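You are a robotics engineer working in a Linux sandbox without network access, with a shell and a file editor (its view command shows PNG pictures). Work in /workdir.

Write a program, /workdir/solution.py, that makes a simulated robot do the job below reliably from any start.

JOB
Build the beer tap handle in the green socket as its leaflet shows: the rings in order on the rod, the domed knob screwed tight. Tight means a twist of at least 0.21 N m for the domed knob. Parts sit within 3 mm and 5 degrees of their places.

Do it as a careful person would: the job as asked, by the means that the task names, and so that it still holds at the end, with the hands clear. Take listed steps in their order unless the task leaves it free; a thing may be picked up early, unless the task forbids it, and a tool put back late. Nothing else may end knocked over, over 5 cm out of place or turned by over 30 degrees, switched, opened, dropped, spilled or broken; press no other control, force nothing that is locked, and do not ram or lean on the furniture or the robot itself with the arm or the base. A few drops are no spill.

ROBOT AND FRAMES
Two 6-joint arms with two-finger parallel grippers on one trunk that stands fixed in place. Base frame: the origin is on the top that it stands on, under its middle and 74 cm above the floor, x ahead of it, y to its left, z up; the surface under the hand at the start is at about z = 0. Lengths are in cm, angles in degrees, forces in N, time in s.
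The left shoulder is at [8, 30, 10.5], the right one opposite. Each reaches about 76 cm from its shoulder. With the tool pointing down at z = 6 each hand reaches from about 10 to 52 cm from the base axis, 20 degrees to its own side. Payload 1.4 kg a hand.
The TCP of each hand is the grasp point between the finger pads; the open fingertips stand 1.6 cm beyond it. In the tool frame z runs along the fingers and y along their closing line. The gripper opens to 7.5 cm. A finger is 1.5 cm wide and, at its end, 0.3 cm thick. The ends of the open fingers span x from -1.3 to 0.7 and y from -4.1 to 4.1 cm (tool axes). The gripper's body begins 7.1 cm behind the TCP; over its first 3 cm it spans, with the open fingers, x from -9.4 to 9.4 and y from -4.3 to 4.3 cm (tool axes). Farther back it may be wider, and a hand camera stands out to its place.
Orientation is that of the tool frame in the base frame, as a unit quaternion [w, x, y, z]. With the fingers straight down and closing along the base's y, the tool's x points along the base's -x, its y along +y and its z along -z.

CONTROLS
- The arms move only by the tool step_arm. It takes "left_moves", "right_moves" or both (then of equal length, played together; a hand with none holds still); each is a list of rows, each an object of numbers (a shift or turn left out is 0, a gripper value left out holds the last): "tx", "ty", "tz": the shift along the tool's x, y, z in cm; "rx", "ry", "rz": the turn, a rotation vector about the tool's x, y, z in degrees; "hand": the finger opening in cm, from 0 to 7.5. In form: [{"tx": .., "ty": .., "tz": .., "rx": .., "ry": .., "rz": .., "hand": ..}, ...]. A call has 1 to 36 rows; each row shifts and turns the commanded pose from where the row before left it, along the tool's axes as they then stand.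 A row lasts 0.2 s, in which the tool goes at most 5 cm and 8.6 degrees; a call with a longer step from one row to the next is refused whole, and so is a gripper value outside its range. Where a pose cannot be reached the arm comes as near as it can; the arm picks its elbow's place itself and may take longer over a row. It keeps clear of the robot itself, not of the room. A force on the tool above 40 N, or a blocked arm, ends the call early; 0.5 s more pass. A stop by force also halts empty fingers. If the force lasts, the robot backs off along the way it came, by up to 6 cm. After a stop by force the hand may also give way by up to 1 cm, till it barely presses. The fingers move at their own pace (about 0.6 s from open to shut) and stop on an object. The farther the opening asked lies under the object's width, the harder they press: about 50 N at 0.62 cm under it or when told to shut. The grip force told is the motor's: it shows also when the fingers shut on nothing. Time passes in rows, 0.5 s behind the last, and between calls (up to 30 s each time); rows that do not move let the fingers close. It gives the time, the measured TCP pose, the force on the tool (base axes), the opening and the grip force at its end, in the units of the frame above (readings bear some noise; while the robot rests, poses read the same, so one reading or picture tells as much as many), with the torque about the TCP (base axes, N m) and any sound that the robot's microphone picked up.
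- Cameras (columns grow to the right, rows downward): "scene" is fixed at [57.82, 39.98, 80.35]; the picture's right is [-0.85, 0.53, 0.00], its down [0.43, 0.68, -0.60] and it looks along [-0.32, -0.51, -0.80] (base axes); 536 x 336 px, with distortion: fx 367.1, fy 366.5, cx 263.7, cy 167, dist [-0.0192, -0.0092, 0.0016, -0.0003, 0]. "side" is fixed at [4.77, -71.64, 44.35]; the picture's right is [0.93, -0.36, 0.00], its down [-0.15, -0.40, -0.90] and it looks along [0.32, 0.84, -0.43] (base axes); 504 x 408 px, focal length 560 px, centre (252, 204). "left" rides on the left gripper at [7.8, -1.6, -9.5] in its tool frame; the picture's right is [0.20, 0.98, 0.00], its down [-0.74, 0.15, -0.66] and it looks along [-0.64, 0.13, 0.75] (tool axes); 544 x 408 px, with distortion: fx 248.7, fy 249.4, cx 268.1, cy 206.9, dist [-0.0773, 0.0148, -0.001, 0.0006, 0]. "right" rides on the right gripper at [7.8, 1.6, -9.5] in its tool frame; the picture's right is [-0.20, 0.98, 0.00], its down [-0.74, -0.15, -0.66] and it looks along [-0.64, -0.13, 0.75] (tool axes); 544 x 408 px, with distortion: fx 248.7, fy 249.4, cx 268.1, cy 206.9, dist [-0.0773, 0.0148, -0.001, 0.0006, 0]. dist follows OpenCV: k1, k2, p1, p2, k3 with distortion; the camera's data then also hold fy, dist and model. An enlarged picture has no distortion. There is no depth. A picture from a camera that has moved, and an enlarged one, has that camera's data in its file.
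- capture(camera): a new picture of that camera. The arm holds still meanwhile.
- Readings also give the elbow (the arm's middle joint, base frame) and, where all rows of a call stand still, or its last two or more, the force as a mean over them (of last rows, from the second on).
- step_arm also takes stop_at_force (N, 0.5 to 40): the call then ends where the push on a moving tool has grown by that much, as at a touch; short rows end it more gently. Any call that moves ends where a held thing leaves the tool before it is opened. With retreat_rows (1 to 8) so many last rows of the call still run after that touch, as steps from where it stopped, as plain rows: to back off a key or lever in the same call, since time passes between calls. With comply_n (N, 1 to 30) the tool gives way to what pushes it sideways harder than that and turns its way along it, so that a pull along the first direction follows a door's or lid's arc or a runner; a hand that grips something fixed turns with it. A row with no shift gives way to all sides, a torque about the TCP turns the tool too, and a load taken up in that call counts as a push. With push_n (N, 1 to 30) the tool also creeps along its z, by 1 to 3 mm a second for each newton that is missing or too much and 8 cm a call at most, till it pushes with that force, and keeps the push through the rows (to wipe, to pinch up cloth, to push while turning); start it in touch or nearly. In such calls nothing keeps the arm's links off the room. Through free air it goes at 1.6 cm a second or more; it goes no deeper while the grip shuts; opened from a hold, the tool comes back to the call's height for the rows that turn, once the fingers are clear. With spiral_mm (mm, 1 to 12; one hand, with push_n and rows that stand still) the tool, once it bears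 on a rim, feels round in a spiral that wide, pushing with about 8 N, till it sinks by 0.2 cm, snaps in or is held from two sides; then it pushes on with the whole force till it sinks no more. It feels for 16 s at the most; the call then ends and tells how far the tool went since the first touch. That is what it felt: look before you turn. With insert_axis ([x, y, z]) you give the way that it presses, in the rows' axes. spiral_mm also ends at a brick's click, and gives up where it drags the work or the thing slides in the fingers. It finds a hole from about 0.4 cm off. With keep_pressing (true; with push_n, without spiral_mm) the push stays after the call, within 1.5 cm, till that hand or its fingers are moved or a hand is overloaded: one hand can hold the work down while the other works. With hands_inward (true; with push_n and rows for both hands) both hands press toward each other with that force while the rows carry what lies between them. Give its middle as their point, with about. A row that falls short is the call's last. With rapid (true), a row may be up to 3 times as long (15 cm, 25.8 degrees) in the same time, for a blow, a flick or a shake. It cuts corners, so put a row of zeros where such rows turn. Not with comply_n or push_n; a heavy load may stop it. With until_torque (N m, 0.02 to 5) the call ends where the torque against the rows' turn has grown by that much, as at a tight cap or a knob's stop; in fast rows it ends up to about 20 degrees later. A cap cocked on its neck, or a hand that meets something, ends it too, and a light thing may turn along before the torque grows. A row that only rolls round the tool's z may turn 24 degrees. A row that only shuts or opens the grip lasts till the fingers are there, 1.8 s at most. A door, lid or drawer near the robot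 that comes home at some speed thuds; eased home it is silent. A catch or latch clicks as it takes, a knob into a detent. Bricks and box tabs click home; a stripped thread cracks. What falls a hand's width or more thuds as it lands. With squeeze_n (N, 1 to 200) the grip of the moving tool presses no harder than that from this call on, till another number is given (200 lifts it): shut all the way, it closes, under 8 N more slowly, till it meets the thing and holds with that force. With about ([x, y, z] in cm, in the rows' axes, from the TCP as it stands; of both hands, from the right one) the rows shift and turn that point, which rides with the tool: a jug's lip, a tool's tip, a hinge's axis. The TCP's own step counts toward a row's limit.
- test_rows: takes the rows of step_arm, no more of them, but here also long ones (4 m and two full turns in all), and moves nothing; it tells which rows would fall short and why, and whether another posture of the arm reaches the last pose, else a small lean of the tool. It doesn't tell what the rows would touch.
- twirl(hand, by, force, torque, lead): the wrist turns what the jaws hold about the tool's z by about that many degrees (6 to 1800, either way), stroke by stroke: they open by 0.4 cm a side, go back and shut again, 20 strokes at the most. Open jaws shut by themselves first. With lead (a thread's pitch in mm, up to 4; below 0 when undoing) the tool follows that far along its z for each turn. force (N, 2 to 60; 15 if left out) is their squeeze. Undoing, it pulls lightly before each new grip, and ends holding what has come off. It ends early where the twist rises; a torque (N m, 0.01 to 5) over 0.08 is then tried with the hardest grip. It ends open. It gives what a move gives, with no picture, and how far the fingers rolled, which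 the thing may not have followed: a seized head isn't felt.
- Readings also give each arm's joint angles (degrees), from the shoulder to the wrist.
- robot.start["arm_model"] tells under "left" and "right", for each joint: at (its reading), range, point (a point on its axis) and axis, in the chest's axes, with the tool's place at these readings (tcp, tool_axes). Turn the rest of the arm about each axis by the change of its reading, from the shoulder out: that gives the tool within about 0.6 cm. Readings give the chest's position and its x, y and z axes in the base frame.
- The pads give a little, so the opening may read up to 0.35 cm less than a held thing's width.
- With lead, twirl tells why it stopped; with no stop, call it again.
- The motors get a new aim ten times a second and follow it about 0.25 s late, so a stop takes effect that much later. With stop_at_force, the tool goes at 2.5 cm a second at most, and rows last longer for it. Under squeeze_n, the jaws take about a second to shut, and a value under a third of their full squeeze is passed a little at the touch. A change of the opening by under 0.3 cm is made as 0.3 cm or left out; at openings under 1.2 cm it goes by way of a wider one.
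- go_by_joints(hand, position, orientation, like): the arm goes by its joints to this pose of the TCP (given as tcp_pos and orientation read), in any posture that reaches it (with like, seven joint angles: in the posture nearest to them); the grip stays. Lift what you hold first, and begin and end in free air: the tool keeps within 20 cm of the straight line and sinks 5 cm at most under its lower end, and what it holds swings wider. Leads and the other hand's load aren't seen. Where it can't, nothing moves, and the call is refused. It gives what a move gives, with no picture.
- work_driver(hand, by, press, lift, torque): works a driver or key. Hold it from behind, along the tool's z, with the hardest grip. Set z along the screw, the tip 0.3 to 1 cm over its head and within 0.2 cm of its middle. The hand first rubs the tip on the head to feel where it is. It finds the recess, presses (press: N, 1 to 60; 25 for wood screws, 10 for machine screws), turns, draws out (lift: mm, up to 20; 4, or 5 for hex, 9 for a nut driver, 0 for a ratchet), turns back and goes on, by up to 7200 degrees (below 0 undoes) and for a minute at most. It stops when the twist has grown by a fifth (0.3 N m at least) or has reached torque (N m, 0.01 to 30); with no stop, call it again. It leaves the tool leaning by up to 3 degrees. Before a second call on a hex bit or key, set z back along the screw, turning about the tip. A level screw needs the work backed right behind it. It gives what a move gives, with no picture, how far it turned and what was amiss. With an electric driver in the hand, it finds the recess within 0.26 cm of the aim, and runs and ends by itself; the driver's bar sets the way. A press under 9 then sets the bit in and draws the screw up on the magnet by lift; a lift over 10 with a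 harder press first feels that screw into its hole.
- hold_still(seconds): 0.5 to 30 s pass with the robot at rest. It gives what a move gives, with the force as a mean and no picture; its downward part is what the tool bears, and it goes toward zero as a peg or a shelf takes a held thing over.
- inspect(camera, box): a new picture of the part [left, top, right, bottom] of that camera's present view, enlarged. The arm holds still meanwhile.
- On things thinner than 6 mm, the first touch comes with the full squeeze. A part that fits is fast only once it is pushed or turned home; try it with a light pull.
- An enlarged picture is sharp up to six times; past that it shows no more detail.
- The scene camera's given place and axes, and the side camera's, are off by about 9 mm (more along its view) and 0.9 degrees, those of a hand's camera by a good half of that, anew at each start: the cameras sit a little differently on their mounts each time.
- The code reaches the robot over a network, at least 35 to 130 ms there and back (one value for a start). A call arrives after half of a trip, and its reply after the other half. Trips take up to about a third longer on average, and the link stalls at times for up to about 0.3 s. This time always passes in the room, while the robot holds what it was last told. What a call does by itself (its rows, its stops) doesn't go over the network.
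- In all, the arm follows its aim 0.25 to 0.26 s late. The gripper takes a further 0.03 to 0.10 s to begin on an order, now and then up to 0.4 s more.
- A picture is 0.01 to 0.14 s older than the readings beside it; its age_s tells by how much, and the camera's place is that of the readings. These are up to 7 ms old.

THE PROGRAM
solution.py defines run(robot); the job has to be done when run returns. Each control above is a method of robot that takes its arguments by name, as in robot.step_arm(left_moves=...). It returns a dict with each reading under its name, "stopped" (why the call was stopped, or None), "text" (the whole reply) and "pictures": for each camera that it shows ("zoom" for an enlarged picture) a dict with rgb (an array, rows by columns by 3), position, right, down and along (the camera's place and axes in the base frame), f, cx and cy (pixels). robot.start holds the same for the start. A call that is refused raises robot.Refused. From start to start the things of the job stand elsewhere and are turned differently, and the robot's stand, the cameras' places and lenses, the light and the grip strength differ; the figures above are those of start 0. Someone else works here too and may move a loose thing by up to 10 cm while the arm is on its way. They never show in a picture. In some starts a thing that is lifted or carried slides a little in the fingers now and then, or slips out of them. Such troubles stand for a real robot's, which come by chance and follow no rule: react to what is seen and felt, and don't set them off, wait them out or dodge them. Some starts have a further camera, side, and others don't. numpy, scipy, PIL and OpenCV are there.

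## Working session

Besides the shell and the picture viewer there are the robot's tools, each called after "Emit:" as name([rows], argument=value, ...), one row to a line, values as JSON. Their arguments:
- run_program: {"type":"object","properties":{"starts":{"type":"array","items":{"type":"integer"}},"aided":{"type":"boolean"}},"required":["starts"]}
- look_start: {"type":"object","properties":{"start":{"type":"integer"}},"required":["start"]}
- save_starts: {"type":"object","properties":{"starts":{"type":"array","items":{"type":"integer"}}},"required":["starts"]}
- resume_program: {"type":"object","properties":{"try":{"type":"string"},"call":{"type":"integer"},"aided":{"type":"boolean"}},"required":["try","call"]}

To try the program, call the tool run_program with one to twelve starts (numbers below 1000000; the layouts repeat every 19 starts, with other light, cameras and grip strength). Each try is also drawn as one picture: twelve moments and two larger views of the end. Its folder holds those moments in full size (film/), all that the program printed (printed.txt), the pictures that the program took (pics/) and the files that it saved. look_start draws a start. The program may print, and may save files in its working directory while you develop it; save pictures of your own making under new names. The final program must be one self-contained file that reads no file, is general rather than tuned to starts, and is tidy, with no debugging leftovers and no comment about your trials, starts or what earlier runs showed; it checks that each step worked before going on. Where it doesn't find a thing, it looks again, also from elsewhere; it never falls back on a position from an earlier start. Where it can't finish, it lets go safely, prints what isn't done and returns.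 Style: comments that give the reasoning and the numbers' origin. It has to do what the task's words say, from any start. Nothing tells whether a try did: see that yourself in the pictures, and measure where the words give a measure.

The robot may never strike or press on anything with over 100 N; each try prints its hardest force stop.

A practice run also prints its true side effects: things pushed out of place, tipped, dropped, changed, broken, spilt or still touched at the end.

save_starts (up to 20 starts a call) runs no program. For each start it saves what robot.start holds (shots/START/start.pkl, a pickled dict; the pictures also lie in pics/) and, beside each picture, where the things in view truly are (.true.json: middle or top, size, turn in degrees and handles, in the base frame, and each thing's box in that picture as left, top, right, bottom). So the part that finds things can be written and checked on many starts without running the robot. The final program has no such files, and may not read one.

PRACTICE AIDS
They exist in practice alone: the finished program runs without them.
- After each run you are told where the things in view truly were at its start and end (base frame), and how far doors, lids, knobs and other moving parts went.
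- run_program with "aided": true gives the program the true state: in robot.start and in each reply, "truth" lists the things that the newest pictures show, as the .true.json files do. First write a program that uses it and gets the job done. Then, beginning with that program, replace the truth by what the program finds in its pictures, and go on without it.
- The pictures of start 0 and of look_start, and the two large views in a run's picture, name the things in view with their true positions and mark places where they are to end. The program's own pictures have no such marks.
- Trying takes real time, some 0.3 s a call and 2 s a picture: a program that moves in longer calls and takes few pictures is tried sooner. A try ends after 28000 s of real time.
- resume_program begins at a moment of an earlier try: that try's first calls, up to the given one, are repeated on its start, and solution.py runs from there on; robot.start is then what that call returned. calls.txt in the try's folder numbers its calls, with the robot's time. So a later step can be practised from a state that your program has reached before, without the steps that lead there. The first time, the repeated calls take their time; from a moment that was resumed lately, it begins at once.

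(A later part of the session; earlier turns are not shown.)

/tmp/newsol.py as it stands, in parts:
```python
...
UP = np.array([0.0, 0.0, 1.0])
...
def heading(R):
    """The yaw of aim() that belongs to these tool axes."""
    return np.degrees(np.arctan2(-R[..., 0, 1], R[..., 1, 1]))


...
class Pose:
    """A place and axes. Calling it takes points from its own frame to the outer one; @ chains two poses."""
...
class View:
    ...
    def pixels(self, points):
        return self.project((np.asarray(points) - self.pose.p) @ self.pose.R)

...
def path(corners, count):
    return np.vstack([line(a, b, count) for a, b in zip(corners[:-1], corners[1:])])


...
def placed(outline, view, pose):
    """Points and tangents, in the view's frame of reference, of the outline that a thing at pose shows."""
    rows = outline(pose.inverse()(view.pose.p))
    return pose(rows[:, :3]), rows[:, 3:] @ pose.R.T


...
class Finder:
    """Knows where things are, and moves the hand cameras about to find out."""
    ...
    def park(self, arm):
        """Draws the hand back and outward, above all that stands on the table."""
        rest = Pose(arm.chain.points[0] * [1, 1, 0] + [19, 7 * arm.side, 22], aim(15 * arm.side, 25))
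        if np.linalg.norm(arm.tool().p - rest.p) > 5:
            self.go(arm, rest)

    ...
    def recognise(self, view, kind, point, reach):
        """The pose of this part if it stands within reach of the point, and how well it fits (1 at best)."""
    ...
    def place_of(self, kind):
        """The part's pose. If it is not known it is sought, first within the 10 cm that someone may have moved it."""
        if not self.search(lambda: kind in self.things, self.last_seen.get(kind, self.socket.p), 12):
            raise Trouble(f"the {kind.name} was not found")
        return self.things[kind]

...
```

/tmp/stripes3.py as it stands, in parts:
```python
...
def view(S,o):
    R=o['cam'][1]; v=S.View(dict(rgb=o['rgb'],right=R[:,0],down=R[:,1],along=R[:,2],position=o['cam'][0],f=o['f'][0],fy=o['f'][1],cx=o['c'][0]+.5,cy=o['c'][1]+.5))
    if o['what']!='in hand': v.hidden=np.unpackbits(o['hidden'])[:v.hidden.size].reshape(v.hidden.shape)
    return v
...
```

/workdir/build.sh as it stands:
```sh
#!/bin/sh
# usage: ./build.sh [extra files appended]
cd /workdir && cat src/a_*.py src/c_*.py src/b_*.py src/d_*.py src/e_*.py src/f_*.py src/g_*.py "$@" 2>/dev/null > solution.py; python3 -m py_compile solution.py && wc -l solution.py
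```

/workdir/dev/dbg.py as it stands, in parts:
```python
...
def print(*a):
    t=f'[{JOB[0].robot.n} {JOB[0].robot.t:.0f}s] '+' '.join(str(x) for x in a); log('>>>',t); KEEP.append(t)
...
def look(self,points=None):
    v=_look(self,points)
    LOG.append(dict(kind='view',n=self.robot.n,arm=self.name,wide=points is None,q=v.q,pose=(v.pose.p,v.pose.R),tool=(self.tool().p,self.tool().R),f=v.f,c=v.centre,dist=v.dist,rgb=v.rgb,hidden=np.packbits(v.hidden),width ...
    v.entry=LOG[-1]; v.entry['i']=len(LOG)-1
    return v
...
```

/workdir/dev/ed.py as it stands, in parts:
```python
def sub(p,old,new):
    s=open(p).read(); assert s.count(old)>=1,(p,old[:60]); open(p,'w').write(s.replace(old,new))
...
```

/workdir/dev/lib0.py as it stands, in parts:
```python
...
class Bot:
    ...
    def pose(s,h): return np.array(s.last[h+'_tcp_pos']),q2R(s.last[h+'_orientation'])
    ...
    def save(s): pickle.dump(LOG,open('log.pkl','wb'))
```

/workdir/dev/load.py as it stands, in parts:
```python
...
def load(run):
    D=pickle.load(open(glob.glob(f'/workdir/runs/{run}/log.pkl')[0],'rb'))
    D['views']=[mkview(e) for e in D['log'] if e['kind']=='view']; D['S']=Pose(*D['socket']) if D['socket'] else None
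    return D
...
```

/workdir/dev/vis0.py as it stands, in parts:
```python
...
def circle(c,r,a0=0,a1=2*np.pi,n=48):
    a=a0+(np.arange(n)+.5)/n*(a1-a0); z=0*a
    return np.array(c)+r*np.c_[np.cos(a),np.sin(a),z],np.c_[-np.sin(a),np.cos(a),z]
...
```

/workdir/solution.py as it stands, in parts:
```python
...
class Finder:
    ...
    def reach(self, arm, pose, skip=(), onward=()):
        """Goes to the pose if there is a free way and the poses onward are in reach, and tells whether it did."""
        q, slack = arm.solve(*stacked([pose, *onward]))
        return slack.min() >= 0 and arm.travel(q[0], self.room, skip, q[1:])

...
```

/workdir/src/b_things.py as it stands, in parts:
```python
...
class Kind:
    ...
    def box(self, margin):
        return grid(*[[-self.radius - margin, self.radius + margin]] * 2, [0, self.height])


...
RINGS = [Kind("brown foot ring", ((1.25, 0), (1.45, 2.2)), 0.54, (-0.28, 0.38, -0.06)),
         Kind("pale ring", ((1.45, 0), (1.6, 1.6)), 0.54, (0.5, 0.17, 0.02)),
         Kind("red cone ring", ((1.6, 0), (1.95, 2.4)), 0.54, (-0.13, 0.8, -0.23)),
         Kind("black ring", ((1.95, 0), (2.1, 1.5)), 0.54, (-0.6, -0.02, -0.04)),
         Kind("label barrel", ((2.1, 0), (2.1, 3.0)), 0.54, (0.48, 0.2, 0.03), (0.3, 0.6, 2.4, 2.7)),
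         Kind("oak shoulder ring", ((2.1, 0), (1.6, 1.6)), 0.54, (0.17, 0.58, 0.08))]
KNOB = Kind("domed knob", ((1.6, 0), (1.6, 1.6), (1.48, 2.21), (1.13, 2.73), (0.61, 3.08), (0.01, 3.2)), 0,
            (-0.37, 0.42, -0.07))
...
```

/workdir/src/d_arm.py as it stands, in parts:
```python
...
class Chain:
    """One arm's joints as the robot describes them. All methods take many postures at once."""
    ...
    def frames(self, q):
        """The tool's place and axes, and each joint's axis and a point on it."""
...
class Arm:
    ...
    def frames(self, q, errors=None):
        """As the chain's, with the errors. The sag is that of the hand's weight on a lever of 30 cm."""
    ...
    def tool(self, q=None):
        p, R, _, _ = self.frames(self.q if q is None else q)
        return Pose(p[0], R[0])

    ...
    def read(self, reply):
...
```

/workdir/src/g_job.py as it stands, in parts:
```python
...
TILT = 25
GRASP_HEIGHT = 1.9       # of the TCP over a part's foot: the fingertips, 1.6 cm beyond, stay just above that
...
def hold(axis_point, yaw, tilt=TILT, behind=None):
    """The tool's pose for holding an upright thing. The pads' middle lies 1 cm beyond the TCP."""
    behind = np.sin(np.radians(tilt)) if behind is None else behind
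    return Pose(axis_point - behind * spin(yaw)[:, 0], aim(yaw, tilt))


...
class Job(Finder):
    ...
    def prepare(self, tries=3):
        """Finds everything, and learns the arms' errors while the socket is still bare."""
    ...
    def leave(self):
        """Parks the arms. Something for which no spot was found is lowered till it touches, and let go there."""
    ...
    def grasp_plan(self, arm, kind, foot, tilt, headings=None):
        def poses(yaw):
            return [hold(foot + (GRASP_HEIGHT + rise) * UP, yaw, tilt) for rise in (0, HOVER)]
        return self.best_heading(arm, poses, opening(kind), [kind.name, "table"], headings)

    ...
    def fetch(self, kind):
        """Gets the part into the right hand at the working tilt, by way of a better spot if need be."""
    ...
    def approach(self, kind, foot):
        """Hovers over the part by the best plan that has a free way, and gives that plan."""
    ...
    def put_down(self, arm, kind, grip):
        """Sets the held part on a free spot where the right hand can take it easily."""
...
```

```bash
cd /workdir && cat > /tmp/stripes4.py <<'E'
exec(open('/tmp/stripes3.py').read().split("def one")[0])
from PIL import Image
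out=pickle.load(open('/tmp/barrels.pkl','rb')); tiles=[[],[]]
for run,i in (('028_start85',66),('028_start85',67),('048_start97',277),('048_start97',349)):
    o=[o for o in out if o['run']==run and o['i']==i and o['what']=='recognise'][0]
    for k,S in enumerate((O,N)):
        kind=S.RINGS[4]; v=view(S,o); ref=S.Pose(*o['pose'])
        p,sh=S.Finder.recognise(None,v,kind,ref.p+1.5*S.UP,2.8); print(run,i,k,p.p,'%.2f'%sh,'cam',v.pose.p)
        im=o['rgb'].copy()
        for u in v.pixels(S.placed(kind.outline,v,p)[0]): cv2.circle(im,tuple(int(round(x)) for x in u),1,(0,255,255),-1)
        tiles[k].append(cv2.resize(im,(480,360),interpolation=cv2.INTER_AREA))
Image.fromarray(np.vstack([np.hstack(t) for t in tiles])).save('/tmp/s4.png')
E
python3 /tmp/stripes4.py; grep -E " v(66|67) " runs/028_start85/trace.txt
```

```text
028_start85 66 0 [25.82  8.56  0.17] 0.71 cam [ 21.5  -16.44  17.67]
028_start85 66 1 [25.88  8.87 -0.02] 0.77 cam [ 21.5  -16.44  17.67]
028_start85 67 0 [25.9   8.98 -0.08] 0.75 cam [ 21.5  -16.44  17.67]
028_start85 67 1 [25.9   8.97 -0.09] 0.80 cam [ 21.5  -16.44  17.67]
048_start97 277 0 [41.73 -5.93 -0.17] 0.64 cam [10.18 23.5  21.01]
048_start97 277 1 [41.55 -5.77 -0.07] 0.70 cam [10.18 23.5  21.01]
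048_start97 349 0 [27.53 32.48  0.01] 0.48 cam [ 34.46 -13.04  24.22]
048_start97 349 1 [29.41 32.29  0.06] -2.32 cam [ 34.46 -13.04  24.22]
[282 v66 r] recognise label 0.74 lean 0.0 yaw -0 odd 0.7 at [-12.27  28.09   0.17] err [-0.06 -0.53  0.17] t0
[283 v67 r] recognise label 0.83 lean 0.1 yaw -0 odd 0.4 at [-12.26  28.14   0.14] err [-0.04 -0.48  0.14] t0
```

View /tmp/s4.png

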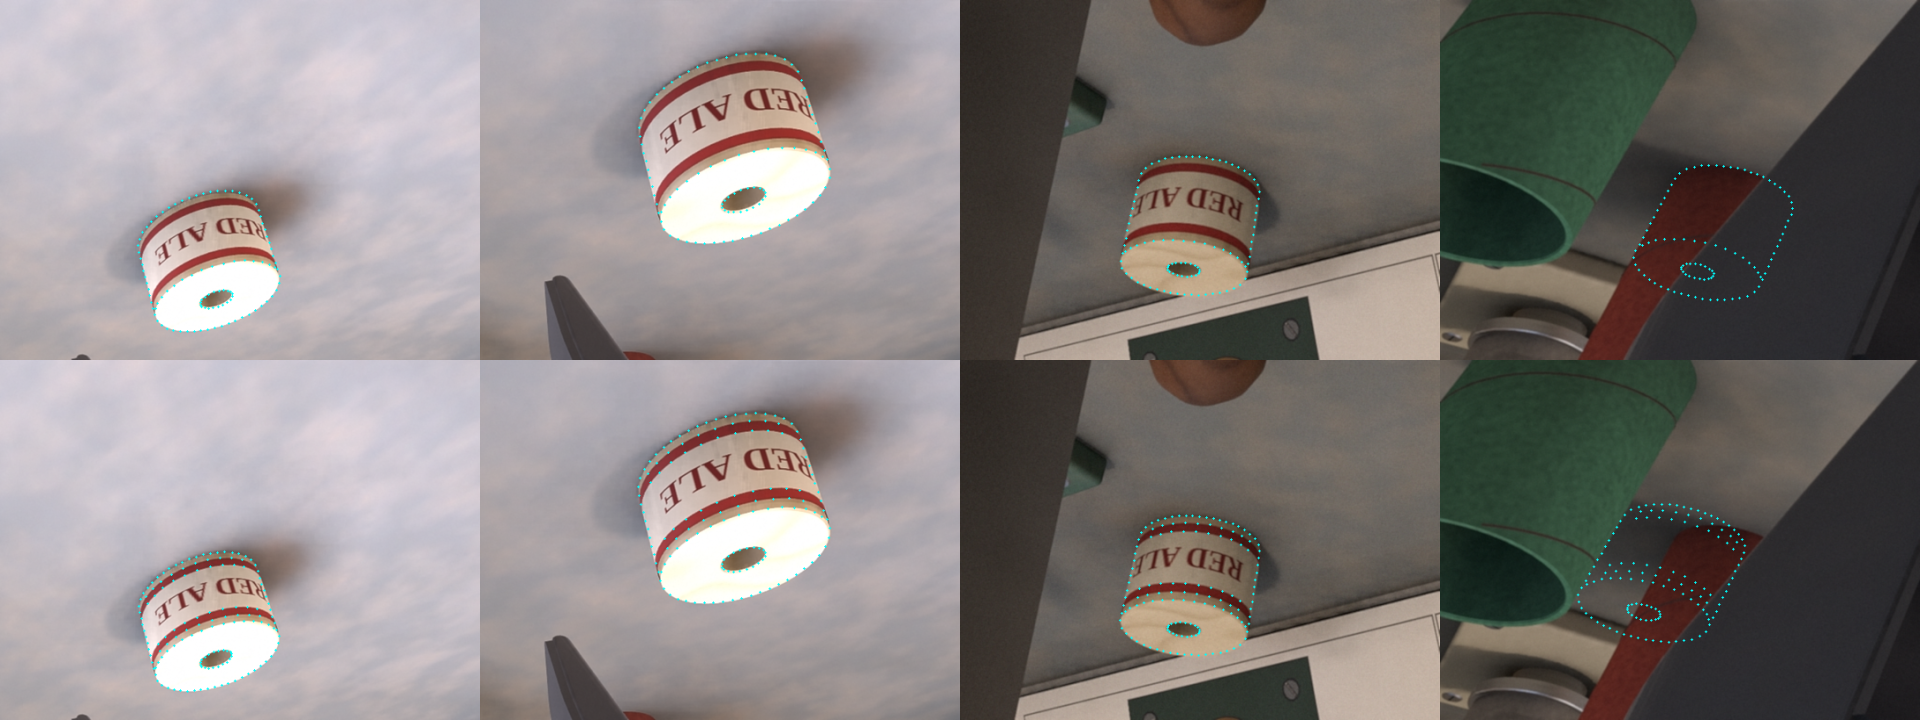

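```bash
cd /workdir && cat > dev/exp_far.py <<'E'

def _run(robot):
    job=Job(robot); job.prepare(); job.left.sightings.clear()
    _plans=job.grasp_plans
    def plans(kind,foot):
        yaw,merit=job.grasp_plan(job.right,kind,foot,TILT); print('direct',yaw,merit)
        if merit>0: yield job.right,yaw,TILT
        yield from _plans(kind,foot)
    job.grasp_plans=plans
    for i in range(3):
        job.park(job.right); foot=job.place_of(KNOB).p
        arm,yaw,tilt=job.approach(KNOB,foot)
        pose,score=job.recognise(arm.look(foot+KNOB.box(2.0)),KNOB,foot+1.6*UP,1.5)
        print('elbow %.0f'%np.degrees(arm.q[2]),'tilt',tilt,'score %.2f'%score,pose.p-foot,'z',arm.tool().p[2])
    grip=job.fetch(KNOB); print('held',(hold(GRASP_HEIGHT*UP,0)@grip).p)
    job.put_down(*job.held); job.leave()
E
./build.sh dev/dbg.py dev/exp_far.py
```

```text
2027 solution.py
```

Emit:
run_program(starts=[129], aided=true)

```text
start 129: the program ran to its end; ended at 178 s after 176 calls; force stops 0; side effects: none; picture: runs/065_start129/film.png
truly, at the start (base frame, cm): core rod middle [43.2, -32.0, 8.6], turned -72.0 degrees; brown foot ring middle [32.1, -4.8, 1.1], turned 115.0 degrees; pale ring middle [48.1, -25.3, 0.8], turned -103.0 degrees; red cone ring middle [40.2, 0.8, 1.2], turned 52.0 degrees; black ring middle [44.4, -9.0, 0.8], turned 143.0 degrees; label barrel middle [22.3, -26.1, 1.5], turned 43.0 degrees; oak shoulder ring middle [27.7, -38.0, 0.8], turned -174.0 degrees; domed knob middle [48.4, 10.1, 1.6], turned -78.0 degrees; black thumb nut middle [37.5, 36.0, 12.5], turned -90.0 degrees; clamp washer middle [37.5, 36.0, 10.7], turned 90.0 degrees; worn sleeve middle [37.5, 36.0, 6.2], turned 90.0 degrees; red sleeve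 middle [34.5, 23.0, 3.8], turned 90.0 degrees; wide green sleeve middle [41.5, 14.0, 3.8], turned 90.0 degrees; leaflet middle [61.9, 36.0, 13.3], turned -90.0 degrees; leaflet middle [62.1, -21.3, 13.3], turned -88.0 degrees; pale slat middle [21.9, -55.6, 2.3], turned 0.0 degrees
truly, at the end (base frame, cm): core rod middle [43.0, -32.1, 8.6], turned -72.0 degrees; brown foot ring middle [32.1, -4.8, 1.1], turned 115.0 degrees; pale ring middle [48.1, -25.3, 0.8], turned -103.0 degrees; red cone ring middle [40.2, 0.8, 1.2], turned 52.0 degrees; black ring middle [44.4, -9.0, 0.8], turned 143.0 degrees; label barrel middle [22.3, -26.1, 1.5], turned 43.0 degrees; oak shoulder ring middle [27.7, -38.0, 0.8], turned -174.0 degrees; domed knob middle [31.1, 9.1, 1.6], turned -99.0 degrees; red sleeve middle [34.5, 23.0, 3.8], turned 90.0 degrees; pale slat middle [21.9, -55.6, 2.3], turned 0.0 degrees; pale slat middle [21.9, -59.8, 2.3], turned 0.0 degrees; wide green sleeve middle [41.5, 14.0, 3.8], turned 90.0 degrees; pale slat middle [21.9, -64.0, 2.3], turned 0.0 degrees; leaflet middle [61.9, 36.0, 13.3], turned -90.0 degrees; pale slat middle [21.9, -68.2, 2.3], turned 0.0 degrees; handle peg middle [39.0, -68.3, 3.2], turned -90.0 degrees
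[111 95s] direct -89.82408156865938 -1.0
[115 102s] elbow 47 tilt 42 score 0.85 [ 0.27 -0.15  0.02] z 5.715953127516795
[117 108s] direct -89.82408156865938 -1.0
[121 115s] elbow 46 tilt 42 score 0.87 [ 0.29 -0.21  0.04] z 5.794765104860998
[123 121s] direct -89.82408156865938 -1.0
[127 128s] elbow 47 tilt 42 score 0.90 [ 0.32 -0.14 -0.  ] z 5.899108556802098
[127 128s] direct -89.82408156865938 -1.0
[150 152s] direct 57.89897490389426 4.5
[163 163s] held [-0.26  0.03 -0.21] cpu 12
```

```bash
cd /workdir && cat > dev/exp_far.py <<'E'

def _run(robot):
    job=Job(robot); job.prepare(); job.left.sightings.clear()
    _plans=job.grasp_plans
    yaw0=heading(Rotation.from_quat([-0.661,0.67,0.248,0.231]).as_matrix()); print('yaw',yaw0)
    def plans(kind,foot):
        if foot[0]>45:
            for d in (0,-4,-8,-12): yield job.right,yaw0+d,42
        yield from _plans(kind,foot)
    job.grasp_plans=plans
    for i in range(3):
        job.park(job.right); foot=job.place_of(KNOB).p
        arm,yaw,tilt=job.approach(KNOB,foot)
        pose,score=job.recognise(arm.look(foot+KNOB.box(2.0)),KNOB,foot+1.6*UP,1.5)
        print('elbow %.0f'%np.degrees(arm.q[2]),'yaw %.0f'%yaw,'tilt',tilt,'score %.2f'%score,pose.p-foot,'z %.1f'%arm.tool().p[2])
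    grip=job.fetch(KNOB); print('held',(hold(GRASP_HEIGHT*UP,0)@grip).p)
    job.put_down(*job.held); job.leave()
E
./build.sh dev/dbg.py dev/exp_far.py
```

```text
2028 solution.py
```

Emit:
run_program(starts=[129], aided=true)

```text
start 129: the program ran to its end; ended at 183 s after 166 calls; force stops 0; side effects: none; picture: runs/066_start129/film.png
truly, at the start (base frame, cm): core rod middle [43.2, -32.0, 8.6], turned -72.0 degrees; brown foot ring middle [32.1, -4.8, 1.1], turned 115.0 degrees; pale ring middle [48.1, -25.3, 0.8], turned -103.0 degrees; red cone ring middle [40.2, 0.8, 1.2], turned 52.0 degrees; black ring middle [44.4, -9.0, 0.8], turned 143.0 degrees; label barrel middle [22.3, -26.1, 1.5], turned 43.0 degrees; oak shoulder ring middle [27.7, -38.0, 0.8], turned -174.0 degrees; domed knob middle [48.4, 10.1, 1.6], turned -78.0 degrees; black thumb nut middle [37.5, 36.0, 12.5], turned -90.0 degrees; clamp washer middle [37.5, 36.0, 10.7], turned 90.0 degrees; worn sleeve middle [37.5, 36.0, 6.2], turned 90.0 degrees; red sleeve middle [34.5, 23.0, 3.8], turned 90.0 degrees; wide green sleeve middle [41.5, 14.0, 3.8], turned 90.0 degrees; leaflet middle [61.9, 36.0, 13.3], turned -90.0 degrees; leaflet middle [62.1, -21.3, 13.3], turned -88.0 degrees; pale slat middle [21.9, -55.6, 2.3], turned 0.0 degrees
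truly, at the end (base frame, cm): core rod middle [43.0, -32.1, 8.6], turned -72.0 degrees; brown foot ring middle [32.0, -4.8, 1.1], turned 117.0 degrees; pale ring middle [48.1, -25.3, 0.8], turned -103.0 degrees; red cone ring middle [35.7, -6.4, 1.2], turned 118.0 degrees; black ring middle [44.4, -9.0, 0.8], turned 143.0 degrees; label barrel middle [22.3, -26.1, 1.5], turned 43.0 degrees; oak shoulder ring middle [27.7, -38.0, 0.8], turned -174.0 degrees; domed knob middle [31.4, 7.1, 1.6], turned -112.0 degrees; red sleeve middle [34.5, 23.0, 3.8], turned 90.0 degrees; pale slat middle [21.9, -55.6, 2.3], turned 0.0 degrees; pale slat middle [21.9, -59.8, 2.3], turned 0.0 degrees; wide green sleeve middle [41.5, 14.0, 3.8], turned 90.0 degrees; pale slat middle [21.9, -64.0, 2.3], turned 0.0 degrees; leaflet middle [61.9, 36.0, 13.3], turned -90.0 degrees; pale slat middle [21.9, -68.2, 2.3], turned 0.0 degrees; handle peg middle [39.0, -68.3, 3.2], turned -90.0 degrees
[96 83s] yaw 89.78028389743143
[103 97s] elbow 20 yaw 90 tilt 42 score 0.88 [0.33 0.05 0.19] z 6.2
[110 113s] elbow 14 yaw 90 tilt 42 score 0.82 [ 0.28 -0.01  0.2 ] z 6.0
[117 128s] elbow 22 yaw 90 tilt 42 score 0.77 [ 0.25 -0.06  0.18] z 7.0
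[153 168s] held [-0.12  0.04  0.27] cpu 8
```

```bash
cd /workdir && tail -n 32 runs/066_start129/trace.txt | cut -c1-150
```

```text
[81 64s] -- chart
[81 64s] -- calibrate right  5
[84 v37 r] socket  0.88 lean 0.4 yaw 2 at [ 0.18 -0.05  0.11]
[87 v38 r] socket  0.85 lean 0.7 yaw 2 at [-0.24 -0.02  0.02]
[90 v39 r] socket  0.77 lean 0.6 yaw 2 at [-0.22  0.21 -0.3 ]
[93 v40 r] socket  0.80 lean 0.2 yaw 2 at [-0.02 -0.16 -0.07]
[96 v41 r] socket  0.82 lean 0.1 yaw 2 at [0.04 0.04 0.11]
>>> [96 83s] yaw 89.78028389743143
[98 87s] -- search   12
[103 v42 r] recognise domed 0.97 lean 0.0 yaw -0 odd 2.3 at [10.31 30.63 -0.05] err [ 0.33  0.21 -0.05] t0
>>> [103 97s] elbow 20 yaw 90 tilt 42 score 0.88 [0.33 0.05 0.19] z 6.2
[105 103s] -- search   12
[110 v43 r] recognise domed 0.89 lean 0.0 yaw 0 odd 1.7 at [10.26 30.57 -0.05] err [ 0.28  0.15 -0.05] t0
>>> [110 113s] elbow 14 yaw 90 tilt 42 score 0.82 [ 0.28 -0.01  0.2 ] z 6.0
[112 118s] -- search   12
[117 v44 r] recognise domed 0.84 lean 0.0 yaw 0 odd 1.9 at [10.23 30.52 -0.07] err [ 0.25  0.11 -0.07] t0
>>> [117 128s] elbow 22 yaw 90 tilt 42 score 0.77 [ 0.25 -0.06  0.18] z 7.0
[117 128s] -- search   12
[122 v45 r] recognise domed 0.97 lean 0.0 yaw -0 odd 0.9 at [10.24 30.55 -0.08] err [ 0.26  0.13 -0.08] t0
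[122 134s] -- pick right domed knob 90 42
   sink -0.03 of 0.50..0.50 F[7.9 3.9 1.2]
[132 v46 r] in hand domed 0.89 lean 0.8 yaw 90 at [10.2  29.86  2.63] err [ 0.52 -0.05  0.03] t2
[132 145s] -- put_down right domed knob 
   sink 0.72 of 0.30..1.80 F[-0.2  1.7  2.1]
[143 159s] -- search   12
[147 v48 r] recognise domed 0.89 lean 0.0 yaw -0 odd 1.0 at [-6.74 26.9  -0.29] err [ 0.28 -0.1  -0.29] t0
[147 162s] -- pick right domed knob 58 25
   sink 0.62 of 0.50..0.50 F[-0.5  0.6  1.9]
[153 v49 r] in hand domed 0.81 lean 0.2 yaw 58 at [-6.92 26.8   3.64] err [ 0.09 -0.   -0.16] t1
>>> [153 168s] held [-0.12  0.04  0.27]
[153 168s] -- put_down right domed knob 
   sink 0.82 of 0.30..1.80 F[1.4 1.9 3.9]
```

```bash
cd /workdir && python3 - <<'E'
import pickle,numpy as np
np.set_printoptions(precision=1,suppress=True)
d=pickle.load(open('runs/066_start129/log.pkl','rb'))
for e in d['log'][40:]:
    t=e['truth']; print(e['i'],e['n'],e['note'],'cone',t['red cone ring']['centre'],'brown',t['brown foot ring']['centre'],'tool',e['tool'][0],'cam',e['pose'][0])
print({k:np.array(v) for k,v in d['posts'].items()}); print(d['socket'][0])
E
ls runs/066_start129/film; sed -n 120,150p runs/066_start129/calls.txt | awk '{printf "%s:%s%s ", $1,$2,substr($4,1,1)}'
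```

```text
40 93 socket  cone [40.2, 0.8, 1.2] brown [32.1, -4.8, 1.1] tool [ 40.4 -25.4  10. ] cam [ 36.7 -34.6  16.1]
41 96 socket  cone [40.2, 0.8, 1.2] brown [32.1, -4.8, 1.1] tool [ 20.4 -24.3  10.4] cam [ 15.3 -33.8  14.8]
42 103 recognise domed knob cone [40.2, 0.8, 1.2] brown [32.1, -4.8, 1.1] tool [46.7  9.4  6.2] cam [45.3 -2.1  7.8]
43 110 recognise domed knob cone [40.2, 0.8, 1.2] brown [32.1, -4.8, 1.1] tool [46.4  9.4  6. ] cam [45.  -2.   7.7]
44 117 recognise domed knob cone [40.2, 0.8, 1.2] brown [32.1, -4.8, 1.1] tool [46.5  9.4  7. ] cam [45.1 -2.1  8.5]
45 122 recognise domed knob cone [40.2, 0.8, 1.2] brown [32.1, -4.8, 1.1] tool [46.1  9.4  4.9] cam [44.8 -2.   6.7]
46 132 in hand domed knob cone [40.2, 0.8, 1.2] brown [32.1, -4.8, 1.1] tool [46.3  9.1  5.1] cam [45.  -2.3  7. ]
47 135  cone [35.7, -6.4, 1.2] brown [32.0, -4.8, 1.1] tool [29.3  6.4  7.3] cam [21.9 -2.4  9. ]
48 147 recognise domed knob cone [35.7, -6.4, 1.2] brown [32.0, -4.8, 1.1] tool [28.8  5.8  6. ] cam [22.2 -2.4 10.9]
49 153 in hand domed knob cone [35.7, -6.4, 1.2] brown [32.0, -4.8, 1.1] tool [29.   5.9  5.3] cam [22.4 -2.2 10.4]
50 156  cone [35.7, -6.4, 1.2] brown [32.0, -4.8, 1.1] tool [29.   5.9  5.5] cam [22.4 -2.2 10.6]
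{'right base': array([  3.7, -31.8,   6. ,  14. ]), 'left base': array([ 3.3, 29.1,  6. , 14. ]), 'trunk': array([-2.5, -1.4,  5.2,  5. ]), 'clamp': array([-2.5, -1.4,  4.5, 11. ]), 'pole': array([-5. , -1.4,  5. , 60. ]), 'plate': array([ 36.1, -20.7,   5.4,   1.1]), 'boss': array([ 36.1, -20.7,   2. ,   2.4]), 'red cone ring': array([38.1,  0.2,  1.9,  2.4]), 'brown foot ring': array([30.1, -5.7,  1.4,  2.2]), 'black ring': array([42.6, -9.4,  2.1,  1.5]), 'oak shoulder ring': array([ 26.7, -38.9,   2.1,   1.6]), 'pale ring': array([ 46.6, -25.5,   1.6,   1.6]), 'holder': array([ 41.9, -32.5,   3.2,   2. ]), 'rod': array([ 41.6, -33. ,   1.5,  16.8]), 'label barrel': array([ 21.1, -27.1,   2.1,   3. ]), 'domed knob': array([29. ,  6. ,  1.6,  3.2])}
[ 36.1 -20.7  -0. ]
00_0s.png
01_12s.png
02_31s.png
03_45s.png
04_55s.png
05_74s.png
06_87s.png
07_110s.png
08_125s.png
09_141s.png
10_169s.png
11_183s.png
120:130.6s 121:133.7h 122:133.7i 123:134.9s 124:135.7s 125:136.5s 126:137.3s 127:138.2s 128:139.0s 129:141.0s 130:142.4s 131:145.4h 132:145.5i 133:145.7t 134:150.5s 135:150.5i 136:152.2s 137:153.3s 138:154.1s 139:154.8s 140:155.8s 141:156.6s 142:157.9s 143:159.1s 144:160.3s 145:160.4t 146:162.0s 147:162.0i 148:163.4s 149:164.2s 150:165.0s 
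```

View /workdir/runs/066_start129/film.png

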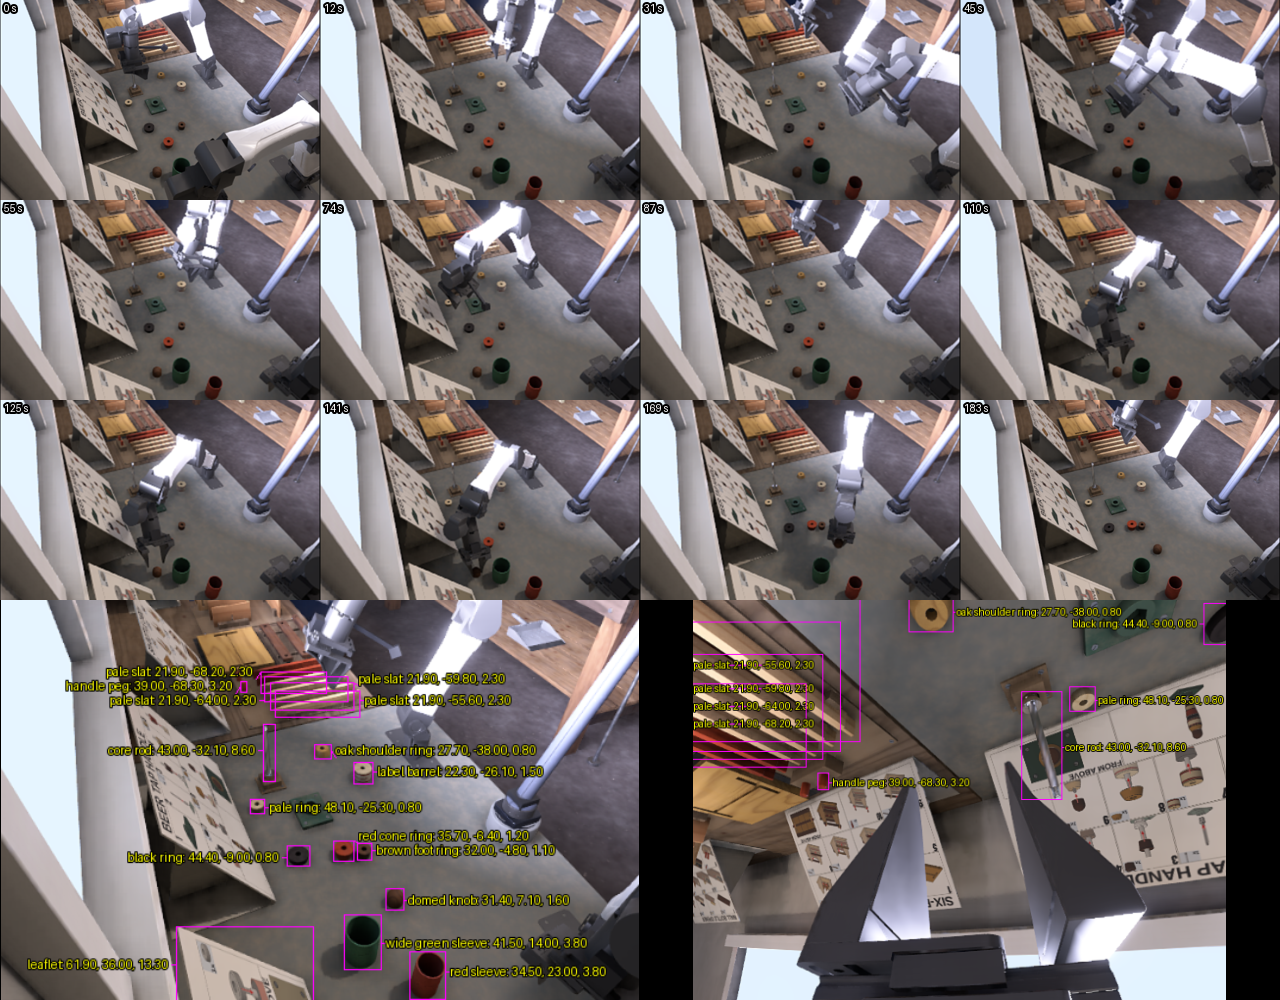

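```bash
cd /workdir && grep -n "slack" src/*.py | cut -c1-170; cat > /tmp/elbow.py <<'E'
import sys,pickle,glob,numpy as np,collections
sys.path.insert(0,'/tmp'); from newsol import *
d=pickle.load(open('runs/066_start129/log.pkl','rb')); c=Chain(d['start'],'right')
for e in (2,8,12,14,16,20,26,30,33,36,40,50):
    q=c.rest.copy(); q[2]=np.radians(e); _,_,_,pts=c.frames(q); print(e,'%.2f'%np.linalg.norm(pts[0,3]-pts[0,1]),end='; ')
print()
low=[]; n=0
for f in sorted(glob.glob('runs/*/log.pkl'))[54:-3]:
    for e in pickle.load(open(f,'rb'))['log']:
        n+=1
        if np.degrees(e['q'][2])<38: low.append((f.split('/')[1],e['arm'],e['note'][:16],int(np.degrees(e['q'][2]))))
print(n,len(low),low[:60])
E
python3 /tmp/elbow.py
```

```text
src/d_arm.py:48:        slack = np.degrees(np.minimum(q - self.low, self.high - q).min(1))
src/d_arm.py:49:        return q, np.where(np.abs(miss).max(1) < 0.02, slack, -99)
src/d_arm.py:258:        postures, slack = self.solve(now.p + part * (pose.p - now.p), rot(part * turn) @ now.R, self.q)
src/d_arm.py:259:        if slack.min() < 0:
src/d_arm.py:266:        postures, slack = self.solve(now.p + np.outer(heights, UP), now.R, self.q)
src/d_arm.py:267:        if slack[0] >= 0:
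src/d_arm.py:268:            self.follow(postures[np.minimum.accumulate(slack) >= 0])
src/d_arm.py:335:            via, slack = self.solve(via, R if attempt % 2 else aim(yaws, 28))
src/d_arm.py:337:                if slack[end] > 3 and free(ends[end], via[end]):
src/f_find.py:27:        q, slack = arm.solve(*stacked([pose, *onward]))
src/f_find.py:28:        return slack.min() >= 0 and arm.travel(q[0], self.room, skip, q[1:])
src/f_find.py:58:        q, slack = arm.solve(p[good], R[good])
src/f_find.py:59:        free = (slack > 6) & (arm.clearance(q, self.room) > 2.2)
src/f_find.py:105:            q, slack = arm.solve(place, aim(-yaw * arm.side, 25))
src/f_find.py:106:            if slack[0] < 2 or not arm.travel(q[0], self.room):
src/f_find.py:206:        q, slack = arm.solve(p, R)
src/f_find.py:207:        good = (slack > 4) & (arm.clearance(q, self.room) > 2)
src/g_job.py:107:        q, slack = arm.solve(*stacked(tried))
src/g_job.py:108:        slack = slack.reshape(len(headings), -1).min(1)
src/g_job.py:110:        merit = np.minimum(room, 2.5) + np.minimum(slack, 20) / 20 + 1 - np.abs(wrap(headings - bearing, 360)) / 180
src/g_job.py:112:        merit[(room < 0.3) | (slack < 3)] = -1
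src/g_job.py:215:            q, slack = arm.solve(grasp.p + np.outer([0.3, HOVER + 1], UP), R)
src/g_job.py:218:            if slack.min() > 3 and height > 0.7 and room > 0.3 and grasp(hand[hand[:, 2] < -2])[:, 2].min() > 1:
src/g_job.py:600:            postures, slack = arm.solve(*stacked(poses), arm.q)
src/g_job.py:601:            if slack.min() < 0:
2 51.35; 8 51.56; 12 51.62; 14 51.62; 16 51.61; 20 51.55; 26 51.33; 30 51.11; 33 50.90; 36 50.65; 40 50.28; 50 49.06; 
6761 9 [('028_start76', 'right', 'recognise domed ', 36), ('028_start76', 'right', 'in hand domed kn', 36), ('028_start87', 'right', 'in hand pale rin', 35), ('032_start106', 'right', 'in hand pale rin', 36), ('047_start103', 'right', 'recognise red co', 37), ('048_start104', 'left', 'socket ', 37), ('048_start104', 'left', '', 37), ('049_start104', 'left', 'socket ', 36), ('049_start104', 'left', '', 36)]
```

```bash
cd /workdir && cp dev/src_059/d_arm.py dev/src_059/g_job.py src/ && python3 - <<'E'
exec(open('/workdir/dev/ed.py').read())
sub(D,'''        slack = np.degrees(np.minimum(q - self.low, self.high - q).min(1))
''','''        slack = np.degrees(np.minimum(q - self.low, self.high - q).min(1))
        # The arm is straight at an elbow reading of 13 degrees, and up to about 35 the moving hand strays from its
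        # readings by as much as some cm. Plans ask for a slack of 3, so this keeps them out of there for 1 cm of reach.
        slack = np.minimum(slack, np.interp(np.degrees(q[:, 2]), [13, 36, 50], [0, 3, 50]))
''')
E
python3 final.py && diff dev/solution_059.py solution.py; md5sum solution.py
```

```text
1914 lines
334a335
>     lines: tuple = ()     # heights of the edges of printed stripes, which a fit might otherwise take for a rim
354c355
<         rows = [silhouette(self.corners(), eye, 64)]
---
>         rows, near = [silhouette(self.corners(), eye, 64)], np.arctan2(eye[1], eye[0])
357d357
<                 near = np.arctan2(eye[1], eye[0])
359a360,361
>         if np.hypot(*eye[:2]) - self.radius > 0.6 * abs(eye[2]):       # from steeper above, the stripes run together
>             rows += [arc(z * UP, self.radius, 10, near - 1, near + 1) for z in self.lines]
371c373
<          Kind("label barrel", ((2.1, 0), (2.1, 3.0)), 0.54, (0.48, 0.2, 0.03)),
---
>          Kind("label barrel", ((2.1, 0), (2.1, 3.0)), 0.54, (0.48, 0.2, 0.03), (0.3, 0.6, 2.4, 2.7)),
524a527,529
>         # The arm is straight at an elbow reading of 13 degrees, and up to about 35 the moving hand strays from its
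>         # readings by as much as some cm. Plans ask for a slack of 3, so this keeps them out of there for 1 cm of reach.
>         slack = np.minimum(slack, np.interp(np.degrees(q[:, 2]), [13, 36, 50], [0, 3, 50]))
fd2c2ecdef0d287f3630b140983b8708  solution.py
```

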